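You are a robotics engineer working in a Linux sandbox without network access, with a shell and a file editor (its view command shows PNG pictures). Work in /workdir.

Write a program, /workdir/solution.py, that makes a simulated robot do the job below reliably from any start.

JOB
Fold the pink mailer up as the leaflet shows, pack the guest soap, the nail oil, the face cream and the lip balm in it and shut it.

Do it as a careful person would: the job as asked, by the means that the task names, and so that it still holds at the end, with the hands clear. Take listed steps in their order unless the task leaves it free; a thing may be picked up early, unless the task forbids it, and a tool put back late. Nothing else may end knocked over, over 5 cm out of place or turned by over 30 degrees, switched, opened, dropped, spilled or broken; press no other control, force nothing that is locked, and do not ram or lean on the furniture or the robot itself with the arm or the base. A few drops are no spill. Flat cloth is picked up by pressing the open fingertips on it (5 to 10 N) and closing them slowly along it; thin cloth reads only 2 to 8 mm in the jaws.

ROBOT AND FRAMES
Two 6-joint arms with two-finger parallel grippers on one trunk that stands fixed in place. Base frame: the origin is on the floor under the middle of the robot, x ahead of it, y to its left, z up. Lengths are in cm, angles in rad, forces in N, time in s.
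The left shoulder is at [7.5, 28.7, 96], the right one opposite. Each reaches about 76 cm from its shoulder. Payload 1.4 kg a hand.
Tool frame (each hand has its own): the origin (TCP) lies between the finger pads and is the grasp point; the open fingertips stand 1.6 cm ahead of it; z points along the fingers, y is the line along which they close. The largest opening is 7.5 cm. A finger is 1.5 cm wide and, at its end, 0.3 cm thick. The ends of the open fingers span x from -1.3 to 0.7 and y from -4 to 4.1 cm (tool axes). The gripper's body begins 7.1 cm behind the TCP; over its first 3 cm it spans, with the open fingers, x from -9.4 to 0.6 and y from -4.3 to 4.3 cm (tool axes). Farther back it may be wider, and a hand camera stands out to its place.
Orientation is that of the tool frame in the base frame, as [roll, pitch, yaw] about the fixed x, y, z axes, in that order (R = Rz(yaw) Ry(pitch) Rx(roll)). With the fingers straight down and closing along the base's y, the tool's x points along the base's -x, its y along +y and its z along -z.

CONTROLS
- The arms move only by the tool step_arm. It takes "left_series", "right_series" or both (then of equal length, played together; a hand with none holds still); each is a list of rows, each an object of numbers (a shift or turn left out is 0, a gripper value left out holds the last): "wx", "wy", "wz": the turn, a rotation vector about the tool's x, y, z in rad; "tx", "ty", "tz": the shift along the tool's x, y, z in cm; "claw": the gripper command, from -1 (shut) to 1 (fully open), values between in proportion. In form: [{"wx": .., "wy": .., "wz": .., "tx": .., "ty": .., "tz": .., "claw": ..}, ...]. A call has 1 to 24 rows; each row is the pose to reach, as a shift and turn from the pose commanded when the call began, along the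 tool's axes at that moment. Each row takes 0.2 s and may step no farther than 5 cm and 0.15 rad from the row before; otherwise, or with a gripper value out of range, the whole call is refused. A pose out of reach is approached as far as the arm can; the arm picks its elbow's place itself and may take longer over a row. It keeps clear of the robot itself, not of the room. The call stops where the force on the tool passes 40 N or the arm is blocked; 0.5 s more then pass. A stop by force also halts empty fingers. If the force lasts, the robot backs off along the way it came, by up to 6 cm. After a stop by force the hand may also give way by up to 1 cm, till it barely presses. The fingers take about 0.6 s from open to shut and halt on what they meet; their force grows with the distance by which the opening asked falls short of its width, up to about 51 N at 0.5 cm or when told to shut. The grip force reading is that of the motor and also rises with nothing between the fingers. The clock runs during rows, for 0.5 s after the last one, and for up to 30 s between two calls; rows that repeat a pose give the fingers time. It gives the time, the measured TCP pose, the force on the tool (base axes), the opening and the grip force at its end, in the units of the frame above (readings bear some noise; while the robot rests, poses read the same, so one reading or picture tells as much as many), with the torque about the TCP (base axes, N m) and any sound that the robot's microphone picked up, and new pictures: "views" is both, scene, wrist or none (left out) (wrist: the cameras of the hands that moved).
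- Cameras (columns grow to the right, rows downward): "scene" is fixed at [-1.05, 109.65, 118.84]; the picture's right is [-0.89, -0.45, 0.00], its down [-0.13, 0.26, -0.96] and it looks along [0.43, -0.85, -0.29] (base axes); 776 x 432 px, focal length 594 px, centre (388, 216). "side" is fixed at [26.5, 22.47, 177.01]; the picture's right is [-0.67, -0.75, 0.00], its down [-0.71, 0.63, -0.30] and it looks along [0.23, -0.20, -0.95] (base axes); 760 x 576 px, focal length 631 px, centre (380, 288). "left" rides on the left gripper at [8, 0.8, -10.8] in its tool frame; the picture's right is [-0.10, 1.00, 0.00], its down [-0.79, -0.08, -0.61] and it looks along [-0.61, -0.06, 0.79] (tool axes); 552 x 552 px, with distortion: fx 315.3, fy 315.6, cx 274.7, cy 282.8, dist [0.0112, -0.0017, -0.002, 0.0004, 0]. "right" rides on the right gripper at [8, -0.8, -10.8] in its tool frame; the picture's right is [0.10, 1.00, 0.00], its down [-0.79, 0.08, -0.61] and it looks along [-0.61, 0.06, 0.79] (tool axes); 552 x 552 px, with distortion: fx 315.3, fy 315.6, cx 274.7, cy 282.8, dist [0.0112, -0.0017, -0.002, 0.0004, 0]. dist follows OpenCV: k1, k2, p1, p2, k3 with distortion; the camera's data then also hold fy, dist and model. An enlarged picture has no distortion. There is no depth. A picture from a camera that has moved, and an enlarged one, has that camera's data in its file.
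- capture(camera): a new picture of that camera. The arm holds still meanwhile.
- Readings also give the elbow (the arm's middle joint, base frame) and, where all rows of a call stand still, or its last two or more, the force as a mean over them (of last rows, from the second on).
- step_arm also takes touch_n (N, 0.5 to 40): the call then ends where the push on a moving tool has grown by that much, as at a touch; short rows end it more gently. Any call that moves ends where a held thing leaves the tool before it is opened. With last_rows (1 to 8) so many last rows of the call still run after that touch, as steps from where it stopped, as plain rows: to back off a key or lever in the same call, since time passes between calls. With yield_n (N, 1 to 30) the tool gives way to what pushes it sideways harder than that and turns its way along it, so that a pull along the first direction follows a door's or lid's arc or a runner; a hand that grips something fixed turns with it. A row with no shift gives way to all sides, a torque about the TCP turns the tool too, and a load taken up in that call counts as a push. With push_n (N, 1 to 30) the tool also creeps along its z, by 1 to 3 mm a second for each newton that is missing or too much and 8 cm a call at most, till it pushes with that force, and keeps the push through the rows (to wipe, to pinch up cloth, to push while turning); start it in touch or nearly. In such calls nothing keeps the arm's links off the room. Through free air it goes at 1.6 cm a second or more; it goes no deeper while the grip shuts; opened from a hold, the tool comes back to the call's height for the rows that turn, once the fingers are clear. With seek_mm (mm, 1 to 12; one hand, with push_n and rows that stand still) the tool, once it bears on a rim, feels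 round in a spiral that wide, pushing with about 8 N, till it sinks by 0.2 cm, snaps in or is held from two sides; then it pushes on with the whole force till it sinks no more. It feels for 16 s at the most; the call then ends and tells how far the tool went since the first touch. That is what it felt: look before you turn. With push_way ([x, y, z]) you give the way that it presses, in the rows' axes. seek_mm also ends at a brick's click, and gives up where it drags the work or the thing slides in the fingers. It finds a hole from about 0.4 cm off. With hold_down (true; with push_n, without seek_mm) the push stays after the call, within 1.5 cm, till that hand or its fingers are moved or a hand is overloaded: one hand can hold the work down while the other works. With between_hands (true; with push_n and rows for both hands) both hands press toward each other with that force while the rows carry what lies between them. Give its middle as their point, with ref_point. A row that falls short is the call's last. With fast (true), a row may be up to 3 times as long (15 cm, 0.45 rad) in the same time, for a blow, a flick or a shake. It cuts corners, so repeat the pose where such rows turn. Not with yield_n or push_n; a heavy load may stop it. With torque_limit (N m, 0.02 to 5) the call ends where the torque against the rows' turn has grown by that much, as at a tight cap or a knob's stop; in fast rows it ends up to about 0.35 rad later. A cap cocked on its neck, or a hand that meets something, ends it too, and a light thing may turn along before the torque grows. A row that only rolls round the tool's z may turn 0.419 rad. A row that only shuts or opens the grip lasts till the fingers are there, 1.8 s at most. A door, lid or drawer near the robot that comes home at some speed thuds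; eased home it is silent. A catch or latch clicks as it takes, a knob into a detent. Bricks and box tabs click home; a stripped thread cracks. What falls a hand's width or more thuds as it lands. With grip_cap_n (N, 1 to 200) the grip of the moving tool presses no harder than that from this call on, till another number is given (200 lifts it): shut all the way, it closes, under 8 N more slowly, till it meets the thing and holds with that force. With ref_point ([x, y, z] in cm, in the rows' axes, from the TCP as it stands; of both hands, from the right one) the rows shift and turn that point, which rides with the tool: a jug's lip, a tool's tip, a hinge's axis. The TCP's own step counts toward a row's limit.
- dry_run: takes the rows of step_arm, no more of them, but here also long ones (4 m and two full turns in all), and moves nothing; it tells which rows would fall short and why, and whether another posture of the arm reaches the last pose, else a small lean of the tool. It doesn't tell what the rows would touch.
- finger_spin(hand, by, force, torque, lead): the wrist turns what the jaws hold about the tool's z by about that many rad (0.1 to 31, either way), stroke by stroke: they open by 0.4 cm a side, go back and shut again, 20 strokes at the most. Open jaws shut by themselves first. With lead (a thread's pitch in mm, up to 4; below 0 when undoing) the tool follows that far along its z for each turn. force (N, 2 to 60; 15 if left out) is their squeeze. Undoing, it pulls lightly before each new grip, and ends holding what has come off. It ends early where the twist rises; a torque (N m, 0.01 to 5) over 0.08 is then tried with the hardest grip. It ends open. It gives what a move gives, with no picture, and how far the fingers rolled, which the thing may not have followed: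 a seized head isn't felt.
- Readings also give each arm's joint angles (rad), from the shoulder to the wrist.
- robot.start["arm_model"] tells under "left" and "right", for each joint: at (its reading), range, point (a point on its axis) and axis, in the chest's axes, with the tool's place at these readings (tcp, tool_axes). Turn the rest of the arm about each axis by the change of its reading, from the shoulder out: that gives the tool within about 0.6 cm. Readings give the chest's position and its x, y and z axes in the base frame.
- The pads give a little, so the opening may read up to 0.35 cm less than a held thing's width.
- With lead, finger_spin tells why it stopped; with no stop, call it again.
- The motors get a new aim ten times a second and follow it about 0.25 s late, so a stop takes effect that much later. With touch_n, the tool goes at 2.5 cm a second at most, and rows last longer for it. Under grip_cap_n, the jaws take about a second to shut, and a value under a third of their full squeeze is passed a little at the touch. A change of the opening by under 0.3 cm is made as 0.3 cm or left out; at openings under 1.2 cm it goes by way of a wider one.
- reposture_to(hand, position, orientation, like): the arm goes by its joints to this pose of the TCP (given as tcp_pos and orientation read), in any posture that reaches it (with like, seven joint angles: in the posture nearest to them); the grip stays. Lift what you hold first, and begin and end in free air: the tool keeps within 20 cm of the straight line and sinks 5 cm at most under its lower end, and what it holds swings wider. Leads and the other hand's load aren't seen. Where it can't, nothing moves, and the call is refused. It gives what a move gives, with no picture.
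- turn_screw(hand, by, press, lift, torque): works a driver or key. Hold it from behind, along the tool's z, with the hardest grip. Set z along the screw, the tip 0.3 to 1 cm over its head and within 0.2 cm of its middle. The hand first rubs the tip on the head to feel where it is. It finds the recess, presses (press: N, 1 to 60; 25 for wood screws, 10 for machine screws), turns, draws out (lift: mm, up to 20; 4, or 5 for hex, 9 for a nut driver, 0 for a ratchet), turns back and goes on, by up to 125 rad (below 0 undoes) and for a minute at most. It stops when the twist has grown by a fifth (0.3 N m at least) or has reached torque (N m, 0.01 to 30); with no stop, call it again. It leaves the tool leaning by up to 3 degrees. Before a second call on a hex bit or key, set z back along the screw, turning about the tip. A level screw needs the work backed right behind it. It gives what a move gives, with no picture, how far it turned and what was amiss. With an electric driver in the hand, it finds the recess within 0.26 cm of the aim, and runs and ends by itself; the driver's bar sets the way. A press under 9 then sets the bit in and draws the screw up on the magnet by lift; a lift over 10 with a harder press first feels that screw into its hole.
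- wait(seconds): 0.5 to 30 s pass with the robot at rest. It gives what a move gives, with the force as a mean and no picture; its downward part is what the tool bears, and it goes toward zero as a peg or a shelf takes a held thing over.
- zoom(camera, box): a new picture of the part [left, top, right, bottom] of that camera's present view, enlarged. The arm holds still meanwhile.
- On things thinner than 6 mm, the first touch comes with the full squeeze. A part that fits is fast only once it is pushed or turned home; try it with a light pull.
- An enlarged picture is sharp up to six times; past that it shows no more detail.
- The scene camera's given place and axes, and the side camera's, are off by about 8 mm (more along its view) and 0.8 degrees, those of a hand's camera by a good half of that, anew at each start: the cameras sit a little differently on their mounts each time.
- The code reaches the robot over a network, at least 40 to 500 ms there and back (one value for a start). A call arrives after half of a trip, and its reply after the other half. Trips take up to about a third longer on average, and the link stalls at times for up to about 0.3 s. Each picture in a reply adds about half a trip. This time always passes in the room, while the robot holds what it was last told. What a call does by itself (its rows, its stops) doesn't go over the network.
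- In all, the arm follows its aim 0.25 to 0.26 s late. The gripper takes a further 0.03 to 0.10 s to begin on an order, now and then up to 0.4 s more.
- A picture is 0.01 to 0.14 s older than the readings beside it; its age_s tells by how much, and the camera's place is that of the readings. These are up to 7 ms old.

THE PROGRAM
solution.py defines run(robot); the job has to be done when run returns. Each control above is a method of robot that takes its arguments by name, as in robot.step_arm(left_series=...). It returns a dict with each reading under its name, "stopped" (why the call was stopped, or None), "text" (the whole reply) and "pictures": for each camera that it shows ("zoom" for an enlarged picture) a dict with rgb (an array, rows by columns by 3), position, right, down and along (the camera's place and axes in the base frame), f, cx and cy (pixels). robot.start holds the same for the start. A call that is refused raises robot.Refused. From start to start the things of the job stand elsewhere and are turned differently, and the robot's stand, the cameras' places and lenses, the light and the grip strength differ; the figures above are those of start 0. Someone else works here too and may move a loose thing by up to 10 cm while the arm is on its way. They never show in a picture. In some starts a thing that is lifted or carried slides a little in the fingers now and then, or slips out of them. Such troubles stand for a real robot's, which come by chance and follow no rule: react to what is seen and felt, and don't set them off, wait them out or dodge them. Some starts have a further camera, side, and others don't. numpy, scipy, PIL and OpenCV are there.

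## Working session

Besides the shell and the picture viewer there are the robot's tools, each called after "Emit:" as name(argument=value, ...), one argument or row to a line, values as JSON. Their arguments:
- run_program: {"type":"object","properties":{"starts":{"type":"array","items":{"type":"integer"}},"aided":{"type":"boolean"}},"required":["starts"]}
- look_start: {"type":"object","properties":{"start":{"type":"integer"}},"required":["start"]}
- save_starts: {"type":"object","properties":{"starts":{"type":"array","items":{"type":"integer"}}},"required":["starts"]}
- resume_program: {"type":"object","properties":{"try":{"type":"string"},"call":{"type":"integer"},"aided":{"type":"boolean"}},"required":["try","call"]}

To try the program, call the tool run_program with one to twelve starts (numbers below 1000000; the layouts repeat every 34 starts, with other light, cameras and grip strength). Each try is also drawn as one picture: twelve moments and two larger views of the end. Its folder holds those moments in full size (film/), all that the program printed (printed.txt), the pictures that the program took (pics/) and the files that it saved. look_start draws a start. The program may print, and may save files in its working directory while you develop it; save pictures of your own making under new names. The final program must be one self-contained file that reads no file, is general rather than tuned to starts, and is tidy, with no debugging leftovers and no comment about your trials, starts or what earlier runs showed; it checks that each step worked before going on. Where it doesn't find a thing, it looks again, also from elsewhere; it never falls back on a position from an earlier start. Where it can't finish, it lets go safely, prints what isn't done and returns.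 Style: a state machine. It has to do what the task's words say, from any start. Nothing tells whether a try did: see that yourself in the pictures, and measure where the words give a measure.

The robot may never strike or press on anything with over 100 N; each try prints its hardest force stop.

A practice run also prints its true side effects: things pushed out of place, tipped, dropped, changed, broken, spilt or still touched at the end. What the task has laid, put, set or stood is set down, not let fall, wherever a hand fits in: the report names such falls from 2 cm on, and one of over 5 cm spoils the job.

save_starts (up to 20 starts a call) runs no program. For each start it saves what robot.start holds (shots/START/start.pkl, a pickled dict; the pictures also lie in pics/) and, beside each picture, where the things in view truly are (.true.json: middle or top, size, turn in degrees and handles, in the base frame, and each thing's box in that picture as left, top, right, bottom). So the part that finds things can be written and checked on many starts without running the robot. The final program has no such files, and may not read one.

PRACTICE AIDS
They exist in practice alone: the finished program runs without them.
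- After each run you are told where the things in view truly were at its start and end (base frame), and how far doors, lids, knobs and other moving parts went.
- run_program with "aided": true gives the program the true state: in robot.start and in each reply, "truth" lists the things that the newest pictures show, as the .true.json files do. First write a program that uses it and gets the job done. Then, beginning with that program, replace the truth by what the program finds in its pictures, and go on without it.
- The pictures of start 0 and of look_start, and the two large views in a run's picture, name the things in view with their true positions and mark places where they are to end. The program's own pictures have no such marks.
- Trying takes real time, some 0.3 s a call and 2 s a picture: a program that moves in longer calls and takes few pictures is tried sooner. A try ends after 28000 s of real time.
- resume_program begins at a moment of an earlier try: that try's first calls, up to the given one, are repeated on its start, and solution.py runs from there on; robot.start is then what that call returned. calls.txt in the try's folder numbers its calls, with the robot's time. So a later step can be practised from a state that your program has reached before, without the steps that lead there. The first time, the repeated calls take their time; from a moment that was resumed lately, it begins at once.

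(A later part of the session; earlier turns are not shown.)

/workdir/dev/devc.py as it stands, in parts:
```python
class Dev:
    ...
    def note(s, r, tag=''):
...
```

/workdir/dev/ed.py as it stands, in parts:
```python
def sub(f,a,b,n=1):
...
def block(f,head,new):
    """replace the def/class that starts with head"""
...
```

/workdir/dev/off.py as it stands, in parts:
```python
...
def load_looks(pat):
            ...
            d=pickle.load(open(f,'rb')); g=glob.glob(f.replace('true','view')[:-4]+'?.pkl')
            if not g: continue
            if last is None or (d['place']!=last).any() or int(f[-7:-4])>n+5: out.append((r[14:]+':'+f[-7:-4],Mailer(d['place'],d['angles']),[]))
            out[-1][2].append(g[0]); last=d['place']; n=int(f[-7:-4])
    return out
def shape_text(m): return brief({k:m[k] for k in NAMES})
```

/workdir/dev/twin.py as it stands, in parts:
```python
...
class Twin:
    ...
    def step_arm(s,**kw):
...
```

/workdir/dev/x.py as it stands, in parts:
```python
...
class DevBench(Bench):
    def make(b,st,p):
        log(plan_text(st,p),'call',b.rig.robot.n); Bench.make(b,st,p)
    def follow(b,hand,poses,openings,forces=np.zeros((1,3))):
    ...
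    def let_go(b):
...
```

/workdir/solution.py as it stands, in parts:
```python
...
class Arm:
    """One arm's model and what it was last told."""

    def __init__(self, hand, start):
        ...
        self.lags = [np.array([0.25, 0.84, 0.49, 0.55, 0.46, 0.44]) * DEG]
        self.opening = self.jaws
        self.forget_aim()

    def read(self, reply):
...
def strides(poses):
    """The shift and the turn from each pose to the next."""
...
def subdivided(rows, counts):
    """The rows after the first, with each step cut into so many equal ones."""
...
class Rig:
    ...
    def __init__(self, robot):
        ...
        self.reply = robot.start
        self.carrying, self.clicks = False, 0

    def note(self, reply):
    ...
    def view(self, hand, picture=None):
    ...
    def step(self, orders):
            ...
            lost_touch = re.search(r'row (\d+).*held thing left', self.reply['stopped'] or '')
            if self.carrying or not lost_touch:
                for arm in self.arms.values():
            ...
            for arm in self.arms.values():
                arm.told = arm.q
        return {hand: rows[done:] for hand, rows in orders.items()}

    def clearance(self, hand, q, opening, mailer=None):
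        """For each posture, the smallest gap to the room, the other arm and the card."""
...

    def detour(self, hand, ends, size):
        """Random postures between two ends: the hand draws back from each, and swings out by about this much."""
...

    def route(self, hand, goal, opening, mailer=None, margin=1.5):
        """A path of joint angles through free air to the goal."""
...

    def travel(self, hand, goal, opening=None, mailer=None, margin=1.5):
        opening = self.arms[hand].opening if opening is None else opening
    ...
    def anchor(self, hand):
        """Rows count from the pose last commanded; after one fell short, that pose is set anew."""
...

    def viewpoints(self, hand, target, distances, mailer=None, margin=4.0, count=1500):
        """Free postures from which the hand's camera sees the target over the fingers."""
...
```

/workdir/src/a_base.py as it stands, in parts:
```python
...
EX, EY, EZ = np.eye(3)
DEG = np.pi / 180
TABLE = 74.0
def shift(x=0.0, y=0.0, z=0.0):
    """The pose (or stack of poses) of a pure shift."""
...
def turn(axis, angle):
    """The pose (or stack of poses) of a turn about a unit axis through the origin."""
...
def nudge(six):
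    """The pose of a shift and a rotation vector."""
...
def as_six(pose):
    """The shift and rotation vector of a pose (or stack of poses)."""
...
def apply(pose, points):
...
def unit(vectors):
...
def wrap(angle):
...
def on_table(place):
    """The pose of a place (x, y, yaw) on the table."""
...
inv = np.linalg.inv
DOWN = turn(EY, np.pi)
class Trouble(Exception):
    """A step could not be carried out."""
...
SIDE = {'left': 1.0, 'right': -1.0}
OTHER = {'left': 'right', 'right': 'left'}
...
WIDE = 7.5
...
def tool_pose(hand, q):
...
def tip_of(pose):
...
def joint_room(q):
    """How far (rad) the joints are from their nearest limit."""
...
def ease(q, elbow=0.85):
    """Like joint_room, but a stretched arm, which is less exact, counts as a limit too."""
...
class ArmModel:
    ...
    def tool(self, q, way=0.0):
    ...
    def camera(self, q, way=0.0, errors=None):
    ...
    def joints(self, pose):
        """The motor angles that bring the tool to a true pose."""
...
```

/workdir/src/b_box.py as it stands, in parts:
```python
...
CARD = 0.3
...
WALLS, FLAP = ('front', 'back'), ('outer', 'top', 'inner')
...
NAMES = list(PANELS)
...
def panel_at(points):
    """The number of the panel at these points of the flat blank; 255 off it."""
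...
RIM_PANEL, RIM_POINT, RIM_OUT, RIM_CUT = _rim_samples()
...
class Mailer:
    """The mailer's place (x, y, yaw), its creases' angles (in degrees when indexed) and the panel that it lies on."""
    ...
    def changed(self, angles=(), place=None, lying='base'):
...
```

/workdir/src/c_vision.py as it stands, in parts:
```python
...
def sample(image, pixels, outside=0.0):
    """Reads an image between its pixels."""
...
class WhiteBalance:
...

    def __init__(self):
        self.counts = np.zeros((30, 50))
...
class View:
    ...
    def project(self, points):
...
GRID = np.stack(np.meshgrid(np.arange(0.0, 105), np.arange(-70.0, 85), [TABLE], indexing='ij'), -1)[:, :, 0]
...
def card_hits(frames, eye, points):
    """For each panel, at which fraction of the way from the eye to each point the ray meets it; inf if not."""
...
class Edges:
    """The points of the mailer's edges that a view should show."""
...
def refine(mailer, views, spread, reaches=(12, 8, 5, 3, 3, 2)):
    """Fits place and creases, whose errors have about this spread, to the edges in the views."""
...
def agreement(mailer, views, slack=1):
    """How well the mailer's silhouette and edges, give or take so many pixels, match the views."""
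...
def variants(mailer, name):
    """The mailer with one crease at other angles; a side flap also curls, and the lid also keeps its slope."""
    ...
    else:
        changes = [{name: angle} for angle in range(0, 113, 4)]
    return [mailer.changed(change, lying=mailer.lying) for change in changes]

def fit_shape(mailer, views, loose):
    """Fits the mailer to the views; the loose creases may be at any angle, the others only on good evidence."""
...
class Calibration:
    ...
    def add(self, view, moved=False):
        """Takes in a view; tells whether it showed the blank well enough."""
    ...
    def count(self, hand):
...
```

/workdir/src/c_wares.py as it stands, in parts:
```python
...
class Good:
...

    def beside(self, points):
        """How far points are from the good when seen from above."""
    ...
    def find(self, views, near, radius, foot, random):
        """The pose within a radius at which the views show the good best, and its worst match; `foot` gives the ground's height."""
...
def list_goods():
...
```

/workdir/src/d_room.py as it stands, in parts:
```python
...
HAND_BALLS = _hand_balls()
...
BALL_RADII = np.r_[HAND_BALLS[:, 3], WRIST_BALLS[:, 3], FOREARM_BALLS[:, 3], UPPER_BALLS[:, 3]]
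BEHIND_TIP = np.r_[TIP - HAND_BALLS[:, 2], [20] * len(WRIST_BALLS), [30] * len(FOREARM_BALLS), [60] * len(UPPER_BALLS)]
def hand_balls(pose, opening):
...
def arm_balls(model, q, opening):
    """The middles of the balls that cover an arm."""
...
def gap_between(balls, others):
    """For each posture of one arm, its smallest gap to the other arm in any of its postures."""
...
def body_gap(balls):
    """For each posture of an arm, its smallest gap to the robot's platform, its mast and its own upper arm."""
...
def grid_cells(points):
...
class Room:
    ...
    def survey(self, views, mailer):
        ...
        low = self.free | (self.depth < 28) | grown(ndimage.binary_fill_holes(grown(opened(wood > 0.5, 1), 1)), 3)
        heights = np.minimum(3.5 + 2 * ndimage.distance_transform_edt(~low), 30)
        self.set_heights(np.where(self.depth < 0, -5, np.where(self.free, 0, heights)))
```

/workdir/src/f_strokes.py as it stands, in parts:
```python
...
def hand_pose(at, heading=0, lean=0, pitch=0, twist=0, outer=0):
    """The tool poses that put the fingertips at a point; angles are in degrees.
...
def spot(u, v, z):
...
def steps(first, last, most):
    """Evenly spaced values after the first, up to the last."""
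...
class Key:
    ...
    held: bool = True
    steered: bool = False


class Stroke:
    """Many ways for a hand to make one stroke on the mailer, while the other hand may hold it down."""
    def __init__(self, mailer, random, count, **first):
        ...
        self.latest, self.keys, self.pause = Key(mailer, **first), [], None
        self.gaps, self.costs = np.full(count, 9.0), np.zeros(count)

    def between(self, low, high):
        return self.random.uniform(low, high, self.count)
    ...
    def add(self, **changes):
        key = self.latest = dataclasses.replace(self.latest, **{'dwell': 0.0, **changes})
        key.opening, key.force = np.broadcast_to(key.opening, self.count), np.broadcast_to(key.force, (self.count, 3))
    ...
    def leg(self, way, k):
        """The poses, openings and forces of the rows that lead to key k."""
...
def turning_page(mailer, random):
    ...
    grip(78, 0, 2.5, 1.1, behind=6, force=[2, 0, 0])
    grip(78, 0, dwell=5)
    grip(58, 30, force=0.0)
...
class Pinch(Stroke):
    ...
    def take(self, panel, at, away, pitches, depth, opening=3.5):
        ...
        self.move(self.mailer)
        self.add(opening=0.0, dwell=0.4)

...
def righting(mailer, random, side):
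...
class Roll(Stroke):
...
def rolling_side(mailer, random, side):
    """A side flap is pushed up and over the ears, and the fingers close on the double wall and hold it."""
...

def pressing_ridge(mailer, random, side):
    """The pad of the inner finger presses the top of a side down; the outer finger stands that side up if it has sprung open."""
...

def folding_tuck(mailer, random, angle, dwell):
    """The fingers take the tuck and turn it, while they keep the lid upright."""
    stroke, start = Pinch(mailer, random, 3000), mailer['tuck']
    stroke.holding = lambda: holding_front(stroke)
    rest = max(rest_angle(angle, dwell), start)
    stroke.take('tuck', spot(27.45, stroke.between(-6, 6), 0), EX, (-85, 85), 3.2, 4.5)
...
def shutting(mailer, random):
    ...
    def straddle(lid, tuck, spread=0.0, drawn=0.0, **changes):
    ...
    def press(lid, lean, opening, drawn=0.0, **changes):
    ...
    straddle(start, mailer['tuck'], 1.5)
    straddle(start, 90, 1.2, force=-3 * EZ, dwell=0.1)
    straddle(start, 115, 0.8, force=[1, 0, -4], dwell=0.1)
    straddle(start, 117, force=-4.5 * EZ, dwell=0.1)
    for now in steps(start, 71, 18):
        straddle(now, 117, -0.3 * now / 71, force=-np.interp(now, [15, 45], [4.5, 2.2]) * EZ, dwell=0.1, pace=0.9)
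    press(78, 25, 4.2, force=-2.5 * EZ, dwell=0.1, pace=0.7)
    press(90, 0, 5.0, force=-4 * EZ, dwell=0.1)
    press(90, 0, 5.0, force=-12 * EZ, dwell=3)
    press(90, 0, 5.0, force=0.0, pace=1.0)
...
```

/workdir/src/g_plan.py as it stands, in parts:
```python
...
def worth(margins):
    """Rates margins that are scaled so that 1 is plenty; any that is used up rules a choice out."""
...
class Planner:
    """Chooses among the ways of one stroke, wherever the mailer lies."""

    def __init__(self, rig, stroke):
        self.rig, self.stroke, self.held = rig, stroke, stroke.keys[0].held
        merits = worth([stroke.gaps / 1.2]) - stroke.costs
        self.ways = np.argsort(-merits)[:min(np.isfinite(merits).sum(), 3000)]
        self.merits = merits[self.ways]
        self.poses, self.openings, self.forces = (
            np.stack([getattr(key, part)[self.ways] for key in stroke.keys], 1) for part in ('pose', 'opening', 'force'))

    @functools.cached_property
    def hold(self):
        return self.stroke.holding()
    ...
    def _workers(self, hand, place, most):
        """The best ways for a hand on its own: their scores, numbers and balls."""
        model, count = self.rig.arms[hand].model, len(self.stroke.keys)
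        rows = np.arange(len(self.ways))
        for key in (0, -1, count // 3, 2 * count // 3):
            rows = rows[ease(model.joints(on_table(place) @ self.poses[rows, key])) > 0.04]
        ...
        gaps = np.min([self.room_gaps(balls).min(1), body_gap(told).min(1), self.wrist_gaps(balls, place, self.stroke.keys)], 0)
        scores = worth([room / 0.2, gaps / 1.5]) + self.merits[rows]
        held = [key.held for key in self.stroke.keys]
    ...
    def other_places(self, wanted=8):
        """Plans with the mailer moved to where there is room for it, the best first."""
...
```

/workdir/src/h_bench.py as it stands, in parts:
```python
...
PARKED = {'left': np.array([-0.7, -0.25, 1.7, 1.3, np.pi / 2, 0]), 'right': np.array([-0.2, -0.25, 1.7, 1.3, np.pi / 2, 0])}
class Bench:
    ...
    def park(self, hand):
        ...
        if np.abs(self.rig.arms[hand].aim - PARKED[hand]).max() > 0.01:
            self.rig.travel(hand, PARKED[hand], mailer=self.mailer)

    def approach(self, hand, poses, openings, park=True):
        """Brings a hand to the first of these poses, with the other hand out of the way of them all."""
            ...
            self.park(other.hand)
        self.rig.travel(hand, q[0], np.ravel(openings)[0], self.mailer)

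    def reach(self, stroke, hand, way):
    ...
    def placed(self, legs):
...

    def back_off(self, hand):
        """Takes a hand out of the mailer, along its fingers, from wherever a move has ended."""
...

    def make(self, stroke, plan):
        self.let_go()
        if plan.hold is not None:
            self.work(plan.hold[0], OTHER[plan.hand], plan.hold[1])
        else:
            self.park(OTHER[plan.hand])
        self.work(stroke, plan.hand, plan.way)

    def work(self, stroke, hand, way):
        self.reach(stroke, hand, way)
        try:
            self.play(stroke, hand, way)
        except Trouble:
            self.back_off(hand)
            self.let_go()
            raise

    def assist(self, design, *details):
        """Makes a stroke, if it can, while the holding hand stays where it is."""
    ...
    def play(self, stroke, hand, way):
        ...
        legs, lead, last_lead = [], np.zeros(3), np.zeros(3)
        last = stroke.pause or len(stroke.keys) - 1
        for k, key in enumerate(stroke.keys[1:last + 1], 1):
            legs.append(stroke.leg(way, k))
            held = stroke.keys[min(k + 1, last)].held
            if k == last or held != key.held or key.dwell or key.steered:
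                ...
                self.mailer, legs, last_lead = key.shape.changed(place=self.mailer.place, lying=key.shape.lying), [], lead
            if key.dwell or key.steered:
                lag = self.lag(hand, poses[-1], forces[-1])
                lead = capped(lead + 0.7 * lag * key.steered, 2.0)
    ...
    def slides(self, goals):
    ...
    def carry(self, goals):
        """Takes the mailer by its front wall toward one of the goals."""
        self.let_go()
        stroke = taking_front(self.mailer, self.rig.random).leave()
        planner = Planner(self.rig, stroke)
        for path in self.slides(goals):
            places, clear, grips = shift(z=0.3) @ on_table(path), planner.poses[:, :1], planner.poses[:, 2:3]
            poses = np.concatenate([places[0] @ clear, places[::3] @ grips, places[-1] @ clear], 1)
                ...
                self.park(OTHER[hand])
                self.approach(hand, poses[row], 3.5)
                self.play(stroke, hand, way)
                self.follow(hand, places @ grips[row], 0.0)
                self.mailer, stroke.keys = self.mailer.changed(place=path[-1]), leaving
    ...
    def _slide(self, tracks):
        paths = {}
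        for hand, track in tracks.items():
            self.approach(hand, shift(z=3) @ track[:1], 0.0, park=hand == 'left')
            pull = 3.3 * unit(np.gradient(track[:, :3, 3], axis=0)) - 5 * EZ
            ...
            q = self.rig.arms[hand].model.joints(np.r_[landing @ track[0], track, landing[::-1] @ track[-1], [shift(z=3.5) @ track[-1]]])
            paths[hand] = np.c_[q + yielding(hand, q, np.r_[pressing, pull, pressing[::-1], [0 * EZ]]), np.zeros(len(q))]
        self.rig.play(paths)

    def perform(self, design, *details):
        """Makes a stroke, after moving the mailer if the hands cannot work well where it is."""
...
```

```bash
cd /workdir
cp -r src /workdir/dev/src_ctx11 && cp dev/x.py dev/x_old.py && python - <<'E'
exec(open('dev/ed.py').read())
V='/workdir/src/c_vision.py'
# ---- rig
sub('e',"        self.opening = self.jaws\n","        self.opening, self.load = self.jaws, None\n")
sub('e','''    """One arm's model and what it was last told."""''','''    """One arm's model, what it was last told, and points around the thing that it carries (in the tool frame)."""''')
sub('e',"        self.carrying, self.clicks = False, 0\n","        self.clicks = 0\n")
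sub('e',"            if self.carrying or not lost_touch:","            if not lost_touch:")
sub('e',"                arm.told = arm.q\n","                arm.told, arm.adrift = arm.q, True\n")
block('e','def clearance(','''
    def grip(self, hand, opening, force):
        """Moves the fingers alone; from now on they squeeze no harder than this force."""
        self.arms[hand].opening = opening
        rows = [{'claw': float(2 * opening / WIDE - 1)}] * 6
        self.note(self.robot.step_arm(**{f'{hand}_series': rows}, grip_cap_n=float(force)))
        if self.reply['stopped']:
            for arm in self.arms.values():
                arm.told, arm.adrift = arm.q, True

    def clearance(self, hand, q, opening, things=()):
        """For each posture, the smallest gap of the arm and its load to the room, the other arm and the things."""
        arm = self.arms[hand]
        balls = arm_balls(arm.model, q, opening)
        gaps = [self.room.gaps(balls).min(-1), body_gap(balls), gap_between(balls, self.arms[OTHER[hand]].balls()) - 1.5]
        gaps += [(thing.distance(balls) - BALL_RADII).min(-1) for thing in things]
        if arm.load is not None:
            gaps += [thing.distance(apply(arm.model.tool(q), arm.load)).min(-1) for thing in things]
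        return np.min(gaps, 0)
''')
block('e','def route(','''
    def route(self, hand, goal, opening, things=(), margin=1.5):
        """Rows through free air to a goal; the fingers take their new opening half way."""
        if joint_room(goal) < 0:
            raise Trouble(f'the {hand} arm cannot reach')
        ends, end_openings = np.array([self.arms[hand].aim, goal]), [self.arms[hand].jaws, opening]
        end_gaps = self.clearance(hand, ends, end_openings, things)
        best, shortest, attempts = None, np.inf, 1500
        for attempt in itertools.takewhile(lambda count: count < attempts, itertools.count()):
            stops = self.detour(hand, ends, self.random.uniform(0, min(0.4 + attempt / 40, 1.8))) if attempt else ends
            fine = np.r_[stops[:1], subdivided(stops, [12] * (len(stops) - 1))]
            far, turned = strides(tool_pose(hand, fine))
            time = np.r_[0, np.cumsum(np.maximum(far / 3.0, turned / 0.11) + 1e-6)]
            if time[-1] < shortest:
                ticks = np.linspace(0, time[-1], 2 * int(np.ceil(time[-1])) + 1)
                path = np.array([np.interp(ticks, time, column) for column in fine.T]).T
                openings = np.where(ticks < 0.5 * time[-1], *end_openings)
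                needed = np.minimum(margin, np.minimum(end_gaps[0] + 0.3 * ticks, end_gaps[1] + 0.3 * ticks[::-1]) - 0.3)
                if (self.clearance(hand, path, openings, things) >= needed).all():
                    best = np.c_[path, np.where(ticks < 0.5 * time[-1], self.arms[hand].opening, opening)][2::2]
                    shortest, attempts = time[-1], min(attempts, attempt + 25 * bool(attempt))
        if best is None:
            raise Trouble(f'the {hand} arm finds no free way')
        return best
''')
block('e','def travel(','''
    def travel(self, hand, goal, opening=None, things=(), margin=1.5):
        arm = self.arms[hand]
        rows = self.route(hand, goal, arm.opening if opening is None else opening, things, margin)
        self.play({hand: np.r_[rows, rows[-1:]]})
        if not arm.adrift and len(rows) > 4:
            arm.lags.append((arm.told - arm.q) * arm.way)
        self.anchor(hand)
''')
block('e','def viewpoints(','''
    def viewpoints(self, hand, target, distance, things=(), wanted=40):
        """Free postures from which the hand's camera sees the target over the fingers, from as far as it takes."""
        model, found = self.arms[hand].model, np.zeros((0, 6))
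        bearing = np.arctan2(target[1] - 30 * SIDE[hand], target[0] - 6)
        for far in distance * 1.18**np.arange(1, 7):
            pitch, lean, roll = self.random.uniform([-60, -40, -100], [25, 40, 100], (1500, 3)).T * DEG
            tools = turn(EZ, bearing) @ turn(EY, pitch) @ turn(EX, lean) @ turn(EZ, roll) @ DOWN
            sight = self.random.uniform(0.75 * far, far, (1500, 1)) * unit(np.array([0, -0.25, 1]))
            aimed = apply(tools @ model.camera_mount, sight[:, None])[:, 0]
            q = model.joints(shift(*(target - aimed).T) @ tools)
            q = q[ease(q) > 0.1][:8 * wanted]
            if len(q):
                found = np.r_[found, q[self.clearance(hand, q, WIDE, things) > 3.5]]
            if len(found) >= wanted:
                break
        if not len(found):
            raise Trouble(f'the {hand} hand cannot look there')
        return found

    def in_sight(self, cameras, points):
        """Which of the points each camera shows, above the fingers or between them."""
        local = apply(inv(cameras), points)
        x, y = np.moveaxis(local[..., :2] / np.maximum(local[..., 2:], 1), -1, 0)
        return (np.abs(x) < 0.83) & (y > -0.83) & (y < np.where(np.abs(x) < 0.27, 0.7, -0.08))

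    def face(self, hand, target, distance, things=(), rate=None):
        """Turns a hand's camera on a target, from the pose that rates best or else from a steep one."""
        arm = self.arms[hand]
        q = self.viewpoints(hand, target, distance, things)[:120]
        cameras = arm.model.camera(q)
        scores = rate(cameras) if rate else unit(cameras[:, :3, 3] - target)[:, 2]
        self.travel(hand, q[np.argmax(scores - 0.08 * np.abs(q - arm.aim).max(1))], WIDE, things, 2.5)
''')
# ---- vision
block(V,'def fit_shape(','''
def relocated(mailer, views):
    """The mailer at the nearby place where it matches the views best."""
    places = mailer.place + np.mgrid[-13.5:14:1.5, -13.5:14:1.5, -0.6:0.61:0.12].reshape(3, -1).T
    points = apply(on_table(places) @ inv(mailer.pose), mailer.points()[::11])
    cover = sum(sample(view.evidence, view.project(points)[0] / 2).mean(1) for view in views)
    spread = np.r_[2, 2, 8 * DEG, [2 * DEG] * len(NAMES)]
    options = [refine(Mailer(place, mailer.angles, mailer.lying), views, spread, (14, 8, 5, 3))[0]
               for place in [mailer.place, *places[np.argsort(-cover)[[0, 2, 6]]]]]
    return Mailer(max(options, key=lambda option: agreement(option, views, 2)).place, mailer.angles, mailer.lying)


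def fit_shape(mailer, views, loose, fixed):
    """Fits the mailer to the views. Loose creases may be at any angle; others, unless fixed, change on good evidence."""
    spread = np.r_[1, 1, 4 * DEG, [(0.01 if name in fixed else 6 if name in loose else 2.5) * DEG for name in NAMES]]

    def settled(shape):
        shape = refine(shape, views, spread, (8, 5, 3, 3, 2))[0]
        return agreement(shape, views), shape

    score, mailer = settled(mailer.changed(fixed, lying=mailer.lying))
    for name in [name for name in [*loose, *NAMES[1:]] if name not in fixed and name.split()[-1] not in FLAP[1:]]:
        options = variants(mailer, name)
        option = options[np.argmax([agreement(option, views, 2) for option in options])]
        if np.abs(option.angles - mailer.angles).max() > 3 * DEG:
            merit, option = settled(option)
            if merit > score + (2 if name in loose else 10):
                score, mailer = merit, option
    return mailer


def shown_share(mailer, views, slack=2):
    """The share of the mailer's edges that the views show where they should be."""
    support = np.concatenate([Edges(mailer, view).support(view, slack) for view in views])
    return support.sum() / max(len(support), 40 * len(views))
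''')
sub(V,"for angle in range(0, 113, 4)]","for angle in range(0, 93 if name == 'lid' else 113, 4)]")
# ---- room: board
sub('d',"        heights = np.minimum(3.5 + 2","        board = ndimage.uniform_filter(1.0 * ((wood > 0.5) & (self.depth > 2) & (self.depth < 50)), 15)\n        self.board = GRID[board >= 0.9 * board.max()].mean(0)\n        heights = np.minimum(3.5 + 2")
# ---- strokes
sub('f',"    steered: bool = False\n","    steered: bool = False\n    pinched: bool = False\n")
sub('f',"**{'dwell': 0.0, **changes}","**{'dwell': 0.0, 'pinched': False, **changes}")
sub('f',"        self.gaps, self.costs = np.full(count, 9.0), np.zeros(count)\n","        self.gaps, self.costs = np.full(count, 9.0), np.zeros(count)\n        self.suits, self.sequels = dict.fromkeys(SIDE, np.zeros(count)), []\n")
sub('f',"    grip(78, 0, dwell=5)","    grip(78, 0, dwell=5, pinched=True)")
sub('f',"        self.add(opening=0.0, dwell=0.4)","        self.add(opening=0.0, dwell=0.4, pinched=True)")
sub('f','''def pressing_ridge(''','''def rolling_sides(mailer, random, first):
    """While one hand holds the side that it has rolled, the other one rights the back wall and rolls the second side."""
    stroke = rolling_side(mailer, random, first)
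    upright = righting(stroke.keys[stroke.pause].shape, random, OTHER[first])
    stroke.sequels = [upright, rolling_side(upright.latest.shape, random, OTHER[first])]
    return stroke


def pressing_ridge(''')
sub('f',"\n\n\n\ndef folding_tuck","\n\n\ndef folding_tuck")
sub('f','''    straddle(start, 90, 1.2, force=-3 * EZ, dwell=0.1)
    straddle(start, 115, 0.8, force=[1, 0, -4], dwell=0.1)
    straddle(start, 117, force=-4.5 * EZ, dwell=0.1)
    for now in steps(start, 71, 18):
        straddle(now, 117, -0.3 * now / 71, force=-np.interp(now, [15, 45], [4.5, 2.2]) * EZ, dwell=0.1, pace=0.9)
    press(78, 25, 4.2, force=-2.5 * EZ, dwell=0.1, pace=0.7)
    press(90, 0, 5.0, force=-4 * EZ, dwell=0.1)
''','''    for tuck, spread, force in ((90, 1.2, -3 * EZ), (115, 0.8, EX - 4 * EZ), (117, 0, -4.5 * EZ)):
        straddle(start, tuck, spread, force=turn(EY, -start * DEG)[:3, :3] @ force)
    for now in steps(start, 71, 18):
        straddle(now, 117, -0.3 * now / 71, force=-np.interp(now, [15, 45], [4.5, 2.2]) * EZ, pace=0.7)
    press(78, 25, 4.2, force=-2.5 * EZ, pace=0.5)
    press(90, 0, 5.0, force=-4 * EZ, dwell=0.1)
''')
# ---- planner
block('g','def __init__(','''
    def __init__(self, rig, stroke):
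        self.rig, self.stroke, self.held = rig, stroke, stroke.keys[0].held
        merits = worth([stroke.gaps / 1.2]) - stroke.costs
        self.ways = np.argsort(-merits)[:min(np.isfinite(merits).sum(), 3000)]
        self.merits = merits[self.ways]
        self.poses, self.openings, self.forces = (
            np.stack([getattr(key, part)[self.ways] for key in stroke.keys], 1) for part in ('pose', 'opening', 'force'))
        self.sequels = [Planner(rig, sequel) for sequel in stroke.sequels]
''')
sub('g',"        rows = np.arange(len(self.ways))\n","        merits = self.merits + self.stroke.suits[hand][self.ways]\n        rows = np.flatnonzero(np.isfinite(merits))\n")
sub('g',"gaps / 1.5]) + self.merits[rows]","gaps / 1.5]) + merits[rows]")
sub('g','''                    continue
            for score, row, balls in workers:''','''                    continue
            if workers and self.sequels:
                workers = self._with_sequels(hand, place, workers)
            for score, row, balls in workers:''')
block('g','def beside(','''
    def beside(self, hand, place, postures):
        """For each posture (as balls) in which the other arm may stay, the score and number of a hand's best way."""
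        workers = self._workers(hand, place, 40)
        if not workers:
            return np.full(len(postures), -np.inf), [None] * len(postures)
        scores = np.array([score + worth([(gap_between(postures, balls) - 1.5) / 3]) for score, _, balls in workers])
        return scores.max(0), [self.ways[workers[k][1]] for k in scores.argmax(0)]

    def _with_sequels(self, hand, place, workers):
        """The ways of a hand, rated also by the worst stroke that the other hand is to make beside it."""
        postures = np.array([balls[self.stroke.pause] for _, _, balls in workers])
        worst = np.min([sequel.beside(OTHER[hand], place, postures)[0] for sequel in self.sequels], 0)
        rated = [(score + 0.5 * extra, row, balls) for (score, row, balls), extra in zip(workers, worst) if np.isfinite(extra)]
        return sorted(rated, key=lambda worker: -worker[0])
''')
# ---- bench
block('h','def __init__(','''
    def __init__(self, rig, mailer):
        self.rig = rig
        self.mailer = self.seen = mailer
        self.loose, self.fixed = [], {}
        self.holder, self.held, self.leaving = None, None, None

    def shapes(self, hand):
        """What a hand has to keep clear of: the mailer as it should be now and, unless that cannot be, as it was last seen."""
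        possible = (self.seen.distance(self.rig.arms[hand].balls()) - BALL_RADII).min() > 1
        return [self.mailer, self.seen] if possible and self.holder is None else [self.mailer]

    def turn_to_mailer(self, hand, distance, earlier):
        """Brings a hand's camera to see the mailer, and above all its loose panels, from another side than earlier ones."""
        frames, panels = self.mailer.frames(), RIM_PANEL[::5]
        points = apply(frames[panels], RIM_POINT[::5, None])[:, 0]
        weights = np.where(np.isin(np.array(NAMES)[panels], self.loose), 3.0, 1.0)
        middle = np.average(points, 0, weights)

        def rate(cameras):
            eyes = cameras[:, :3, 3]
            shown = self.rig.in_sight(cameras, points) & [card_hits(frames, eye, points).min(0) > 0.98 for eye in eyes]
            alike = np.max([unit(eyes - middle) @ unit(eye - middle) for eye in [*earlier, middle]], 0)
            return shown @ weights / weights.sum() - np.abs(unit(eyes - middle)[:, 2] - 0.83) - 1.5 * np.maximum(alike - 0.75, 0)

        self.rig.face(hand, middle, distance, self.shapes(hand), rate)
        arm = self.rig.arms[hand]
        return arm.model.camera(arm.q)[:3, 3]

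    def look(self):
        """Finds the mailer's place and shape with both hands' cameras."""
        self.let_go()
        eyes = []
        for distance, enough in ((31, 0.72), (38, 0.65), (46, 0.6), (33, 0.55)):
            for hand in sorted(SIDE, key=lambda hand: self.rig.arms[hand].pose[2, 3]):
                eyes.append(self.turn_to_mailer(hand, distance, eyes))
            views = [self.rig.view(hand) for hand in SIDE]
            guesses = [self.mailer, self.seen]
            if self.seen['front'] < 20:
                guesses += [self.seen.changed({'back': back}, lying=lying) for back in (10, 22, 35) for lying in ('base', 'back')]
            guesses = [relocated(guess, views) for guess in guesses]
            guess = max(guesses, key=lambda shape: agreement(shape, views, 2))
            found = fit_shape(guess, views, self.loose, self.fixed)
            if shown_share(found, views) > enough:
                self.mailer = self.seen = found
                self.loose = []
                return
        raise Trouble('the mailer is not to be seen')

    def confirm(self, hand):
        """Checks with a hand that has come near that the mailer still lies where it was seen."""
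        views = [self.rig.view(hand)]
        found = relocated(self.mailer, views)
        moved = np.linalg.norm((found.place - self.mailer.place) * [1, 1, 8])
        if moved > 1.5 and agreement(found, views, 4) > agreement(self.mailer, views, 4) + 30:
            self.mailer = found
            raise Trouble('the mailer has been moved')
''')
sub('h',"self.rig.travel(hand, PARKED[hand], mailer=self.mailer)","self.rig.travel(hand, PARKED[hand], things=self.shapes(hand))")
sub('h',"np.ravel(openings)[0], self.mailer)","np.ravel(openings)[0], self.shapes(hand))")
block('h','def make(','''
    def make(self, stroke, plan):
        if plan.hold is not None:
            self.work(plan.hold[0], OTHER[plan.hand], plan.hold[1])
        self.work(stroke, plan.hand, plan.way)
        for sequel in stroke.sequels:
            hand, posture = OTHER[plan.hand], self.rig.arms[plan.hand].balls()
            scores, ways = Planner(self.rig, sequel).beside(hand, self.mailer.place, posture[None])
            if np.isfinite(scores[0]):
                self.work(sequel, hand, ways[0])
''')
block('h','def work(','''
    def work(self, stroke, hand, way):
        self.reach(stroke, hand, way)
        if self.holder is None:
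            self.confirm(hand)
        self.play(stroke, hand, way)
''')
block('h','def assist(','')
block('h','def back_off(','''
    def back_off(self):
        """Takes the hands out of the mailer, along their fingers, from wherever a move has ended."""
        for hand, arm in self.rig.arms.items():
            if hand != self.holder and min((shape.distance(arm.balls()) - BALL_RADII).min() for shape in (self.mailer, self.seen)) < 1.5:
                opening = min(arm.jaws + 2, WIDE) if arm.jaws < 1.5 else arm.jaws
                rows = self.rows(hand, arm.pose @ shift(z=-np.r_[0, 0, 0, 0:8]), opening, 0 * EZ)
                rows = rows[np.logical_and.accumulate(joint_room(rows[:, :6]) > 0)]
                if len(rows):
                    with contextlib.suppress(Trouble):
                        self.rig.play({hand: rows})
        with contextlib.suppress(Trouble):
            self.let_go()
''')
sub('h','''        last = stroke.pause or len(stroke.keys) - 1
''','''        last = stroke.pause or len(stroke.keys) - 1
        swings = np.ptp([key.shape.angles for key in stroke.keys], axis=0)
        self.loose += [name for name, swing in zip(NAMES, swings) if swing > 0 and name not in self.loose]
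''')
sub('h','''            if key.dwell or key.steered:
                lag''','''            if key.pinched and self.rig.arms[hand].jaws < 0.1:
                raise Trouble(f'the {hand} hand has missed the card')
            if key.dwell or key.steered:
                lag''')
sub('h','''        """Takes the mailer by its front wall toward one of the goals."""
        self.let_go()
''','''        """Takes the mailer by its front wall toward one of the goals."""
''')
sub('h',"        for path in self.slides(goals):\n            places, clear","        for path in self.slides(goals if len(planner.ways) else []):\n            places, clear")
sub('h',"                self.approach(hand, poses[row], 3.5)\n","                self.approach(hand, poses[row], 3.5)\n                self.confirm(hand)\n")
sub('h','''toward one of the goals."""
        self.let_go()
        for path''','''toward one of the goals."""
        for path''')
sub('h',"        paths = {}\n        for hand, track","        paths = {}\n        self.park('right')\n        for hand, track")
sub('h',"0.0, park=hand == 'left')","0.0, park=False)")
sub('h',"np.zeros(len(q))]\n        self.rig.play(paths)","np.zeros(len(q))]\n        self.confirm('left')\n        self.rig.play(paths)")
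block('h','def perform(','''
    def prepare(self, stroke, least):
        """A plan for a stroke; or None, after moving the mailer to where the hands can work better."""
        planner = Planner(self.rig, stroke)
        plan = planner.plan(self.mailer.place)
        if plan is None or plan.score < least:
            goals = [other.place for other in planner.other_places() if plan is None or other.score > plan.score + 0.4]
            if goals and (self.mailer['front'] > 45 and self.carry(goals) or self.drag(goals)):
                self.look()
                return None
        return plan

    def perform(self, design, *details):
        """Makes a stroke and looks at what has come of it."""
        for least in (-0.9, -1.2, -1.6, -np.inf, -np.inf):
            stroke = design(self.mailer, self.rig.random, *details)
            plan = self.prepare(stroke, least - 0.3 * len(stroke.sequels))
            if plan is not None:
                self.make(stroke, plan)
                return self.look()
        raise Trouble('the hands cannot get at the mailer')
''')
E
cat > src/i_pack.py <<'E'


# ---------------------------------------------------------------- packing

GENTLY, FIRMLY = 8.0, 200.0  # N in a grip
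ROWS = ((0.75, 4.75), (-3.85, 0.25))  # the goods lie in two rows of two, between these values of u
ROW_END = 6.8


@dataclasses.dataclass
class Grips:
    """Ways to take a good: the tool's poses in its frame, the widths in the jaws, and their merits for each hand."""
    poses: np.ndarray
    widths: np.ndarray
    merits: dict


def goods_gaps(goods, balls, radii):
    return np.min([(good.distance(balls) - radii).min(-1) for good in goods] + [np.full(balls.shape[:-2], 9.0)], 0)


def putting_in(mailer, random, good, grips, packed):
    """A good is set down in a free quarter of the box, the back ones first. Each way has its spot and its grip."""
    rows, sides = random.integers(0, 2, 60000), random.choice([-1, 1], 60000)
    low, high = np.array(ROWS)[rows].T
    yaws = random.uniform(-np.pi, np.pi, len(rows)) if good.round else random.choice([-1, 1], len(rows)) * random.normal(90, 8, len(rows)) * DEG
    spots = shift((low + high) / 2 + random.uniform(-0.6, 0.6, len(rows)), sides * random.uniform(2, 5.2, len(rows)), CARD) @ turn(EZ, yaws)
    rims = apply(spots, good.rim())
    u, v = rims[..., 0], rims[..., 1] * sides[:, None]
    fits = (u.min(1) > low) & (u.max(1) < high) & (v.min(1) > 0.7) & (v.max(1) < ROW_END) & (goods_gaps(packed, rims * [1, 1, 0], 0) > 0.5)
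    stroke = Stroke(mailer, random, fits.sum(), held=False, behind=0.0)
    usable = np.flatnonzero(np.isfinite(np.max(list(grips.merits.values()), 0)))
    stroke.spots, stroke.grips = spots[fits], random.choice(usable, stroke.count)
    stroke.suits = {hand: merits[stroke.grips] for hand, merits in grips.merits.items()}
    stroke.costs += 0.4 * rows[fits] * (rows[fits] == 0).any()
    poses, widths = stroke.spots @ grips.poses[stroke.grips], grips.widths[stroke.grips]
    for height, spread in ((7.3, 0), (3.5, 0), (0, 0), (0, 1.1), (3.5, 1.1), (7.3, 1.1)):
        stroke.add(pose=shift(-0.1 * height * (rows[fits] == 0), 0, height) @ poses, opening=widths + spread, pace=0.6)
    stroke.gaps = np.minimum(stroke.gaps, 3 * goods_gaps(packed, hand_balls(poses, widths + 1.1), HAND_BALLS[:, 3]))
    return stroke


class Packer:
    """Finds the goods and puts them in the box."""

    def __init__(self, bench):
        self.bench, self.rig, self.goods = bench, bench.rig, list_goods()

    def outside(self, good):
        """The other goods that are known to lie outside the box."""
        return [other for other in self.goods if other is not good and other.pose is not None and not other.packed]

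    def in_box(self, places):
        return panel_at(apply(inv(self.bench.mailer.pose), places)) == NAMES.index('base')

    def foot(self, places):
        """The height of what a good would stand on at these places."""
        return np.where(self.in_box(places), CARD, np.where(self.rig.room.free[grid_cells(places)], 0.0, BOARD))

    def haunts(self, good):
        """Where to look for a good: where it was, on the board, in the box, and then ever farther around."""
        room, box = self.rig.room, self.bench.mailer.pose[:3, 3]
        first = room.board if good.pose is None else good.pose[:3, 3]
        others = GRID[24:70:15, 20:115:15][room.depth[24:70:15, 20:115:15] > 0]
        return [first, box, (first + box) / 2, room.board, *others[np.argsort(np.linalg.norm(others - first, axis=1))]]

    def locate(self, good):
        """Looks until two views agree on where a good lies; other goods that show are noted too."""
        rig, bench = self.rig, self.bench
        for target in self.haunts(good):
            hand = 'right' if target[1] < 10 else 'left'
            bench.park(OTHER[hand])
            with contextlib.suppress(Trouble):
                rig.face(hand, target, 29, bench.shapes(hand))
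                views = [rig.view(hand)]
                found = {other: other.find(views, target, 17, self.foot, rig.random) for other in self.goods if not other.packed}
                for other, (pose, match) in found.items():
                    if match > 0.75:
                        other.pose = pose
                pose, match = found[good]
                if match > 0.55:
                    rig.face(hand, pose[:3, 3], 21, bench.shapes(hand))
                    pose, match = good.find([rig.view(hand)], pose[:3, 3], 2, self.foot, rig.random)
                    if match > 0.72:
                        good.pose = pose
                        return
        raise Trouble(f'the {good.name} is not to be seen')

    def grips(self, good, count=1200):
        """Grips with the pads on a good's sides, rated for where it lies."""
        random = self.rig.random
        quarter, pitch = random.integers(0, 4, count), random.uniform(-56, 35, count)
        heading = 90 * quarter + good.round * random.uniform(0, 90, count)
        poses = turn(EZ, heading * DEG) @ hand_pose(spot(-0.15 - pitch / 70, 0, 0.45), 0, 0, pitch)
        merits = {}
        for hand, arm in self.rig.arms.items():
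            q = arm.model.joints(shift(z=[0, 5.5]) @ (good.pose @ poses)[:, None])
            balls = np.nan_to_num(arm_balls(arm.model, q, WIDE))
            room = np.minimum(np.where(BEHIND_TIP < 9, balls[..., 2] - BALL_RADII - TABLE + 1, self.rig.room.gaps(balls) + 1).min(-1), body_gap(balls))
            things = goods_gaps([self.bench.mailer, *self.outside(good)], balls, BALL_RADII)
            merits[hand] = worth([(ease(q, 0.6).min(1) - 0.04) / 0.2, room.min(1) / 1.5, (things.min(1) - 0.3) / 1.5])
        return Grips(poses, np.array(good.size)[1 - quarter % 2], merits)

    def take(self, good, hand, grip, width):
        """Takes a good and lifts it, after a last look from just above."""
        rig, arm = self.rig, self.rig.arms[hand]
        self.bench.park(OTHER[hand])
        rig.travel(hand, arm.model.joints(shift(z=5.5) @ good.pose @ grip), WIDE, self.bench.shapes(hand))
        pose, match = good.find([rig.view(hand)], good.pose[:3, 3], 2, self.foot, rig.random)
        change = as_six(inv(good.pose) @ pose)
        change[5] = 0 if good.round else wrap(2 * change[5]) / 2
        if match < 0.55 or np.linalg.norm(change * [1, 1, 0, 0, 0, 5]) > 1.5:
            raise Trouble(f'the {good.name} has been moved')
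        good.pose = good.pose @ nudge(change)
        self.bench.follow(hand, shift(z=[5, 4, 3, 2.2, 1.4, 0.7, 0.2, 0, 0]) @ good.pose @ grip, WIDE)
        rig.grip(hand, 0.0, GENTLY)
        arm.load = apply(inv(grip), np.r_[good.rim(), good.rim() * [1, 1, 0]])
        self.check_hold(good, hand, width)
        self.bench.follow(hand, shift(z=[0.4, 1, 2, 3, 4, 5, 5.5]) @ good.pose @ grip, 0.0)
        self.check_hold(good, hand, width)

    def check_hold(self, good, hand, width):
        if abs(self.rig.arms[hand].jaws - width + 0.1) > 0.5:
            raise Trouble(f'the {good.name} is not in the {hand} hand')

    def set_down(self, hand, down, up):
        """Lowers what a hand holds along some poses, lets go of it and rises along others."""
        arm = self.rig.arms[hand]
        self.bench.follow(hand, np.r_[down, shift(z=[-0.2, -0.2]) @ down[-1]], 0.0)
        self.rig.grip(hand, min(arm.jaws + 1.2, WIDE), GENTLY)
        arm.load = None
        self.bench.follow(hand, up, arm.opening)
        self.rig.grip(hand, min(arm.opening + 0.4, WIDE), FIRMLY)

    def put_at(self, good, hand, grip, pose):
        """Sets a good down on the table or the board."""
        heights = np.r_[5.5:0:-0.7, 0]
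        self.rig.travel(hand, self.rig.arms[hand].model.joints(shift(z=5.5) @ pose @ grip), 0.0, self.bench.shapes(hand))
        self.set_down(hand, shift(z=heights) @ pose @ grip, shift(z=heights[::-1]) @ pose @ grip)
        good.pose = pose

    @contextlib.contextmanager
    def holding(self, good, hand, grip, width):
        """Takes a good; on any trouble, it is put back if the hand still has it."""
        arm = self.rig.arms[hand]
        try:
            self.take(good, hand, grip, width)
            yield
        except Trouble:
            if arm.load is not None and arm.jaws > 1 and tip_of(arm.pose)[2] > TABLE + 3:
                self.put_at(good, hand, grip, good.pose)
            elif arm.load is not None:
                self.set_down(hand, shift(z=[0.2]) @ arm.pose, shift(z=np.arange(1.0, 7)) @ arm.pose)
            raise

    def relay(self, good, grips):
        """Sets a good down on the bare table where both hands can take it in many ways."""
        room, random = self.rig.room, self.rig.random
        hand = max(SIDE, key=lambda hand: grips.merits[hand].max())
        best = grips.merits[hand].argmax()
        places = random.uniform([28, -30, -np.pi], [52, 5, np.pi], (3000, 3))
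        poses = on_table(places)
        q = self.rig.arms[hand].model.joints(shift(z=[0, 5.5]) @ (poses @ grips.poses[best])[:, None])
        balls = np.nan_to_num(arm_balls(self.rig.arms[hand].model, q, WIDE))
        things = [self.bench.mailer, *self.outside(good)]
        gaps = np.min([room.gaps(balls).min(-1) + 1, body_gap(balls), goods_gaps(things, balls, BALL_RADII)], 0).min(1)
        bare = (room.near[(5, *grid_cells(places))] <= 0) * (room.depth[grid_cells(places)] - 5)
        scores = worth([ease(q).min(1) / 0.3, gaps / 1.5, bare, goods_gaps(things, poses[:, None, :3, 3], 4) / 6]) + grips.merits[hand][best]
        if not np.isfinite(scores.max()):
            raise Trouble(f'the {good.name} is out of reach')
        with self.holding(good, hand, grips.poses[best], grips.widths[best]):
            self.put_at(good, hand, grips.poses[best], poses[np.argmax(scores - np.linalg.norm(places[:, :2] - [44, -12], axis=1) / 40)])

    def pack(self, good):
        """Puts a good in the box, or first brings the two to where that can be done."""
        bench = self.bench
        self.locate(good)
        if self.in_box(good.pose[None, :3, 3])[0]:
            good.pose, good.packed = inv(bench.mailer.pose) @ good.pose, True
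            return
        grips = self.grips(good)
        if not np.isfinite(list(grips.merits.values())).any():
            raise Trouble(f'the {good.name} is out of reach')
        stroke = putting_in(bench.mailer, self.rig.random, good, grips, [other for other in self.goods if other.packed])
        before, plan = bench.mailer, bench.prepare(stroke, -1.3)
        if plan is not None:
            grip = stroke.grips[plan.way]
            down, up = (bench.placed([stroke.leg(plan.way, k) for k in keys])[0] for keys in ((1, 2), (4, 5)))
            with self.holding(good, plan.hand, grips.poses[grip], grips.widths[grip]):
                bench.approach(plan.hand, bench.mailer.pose @ stroke.keys[0].pose[None, plan.way], 0.0)
                bench.confirm(plan.hand)
                self.check_hold(good, plan.hand, grips.widths[grip])
                self.set_down(plan.hand, down, up)
            good.pose, good.packed = stroke.spots[plan.way], True
        elif bench.mailer is before:
            self.relay(good, grips)
E
```

```text
(no output)
```

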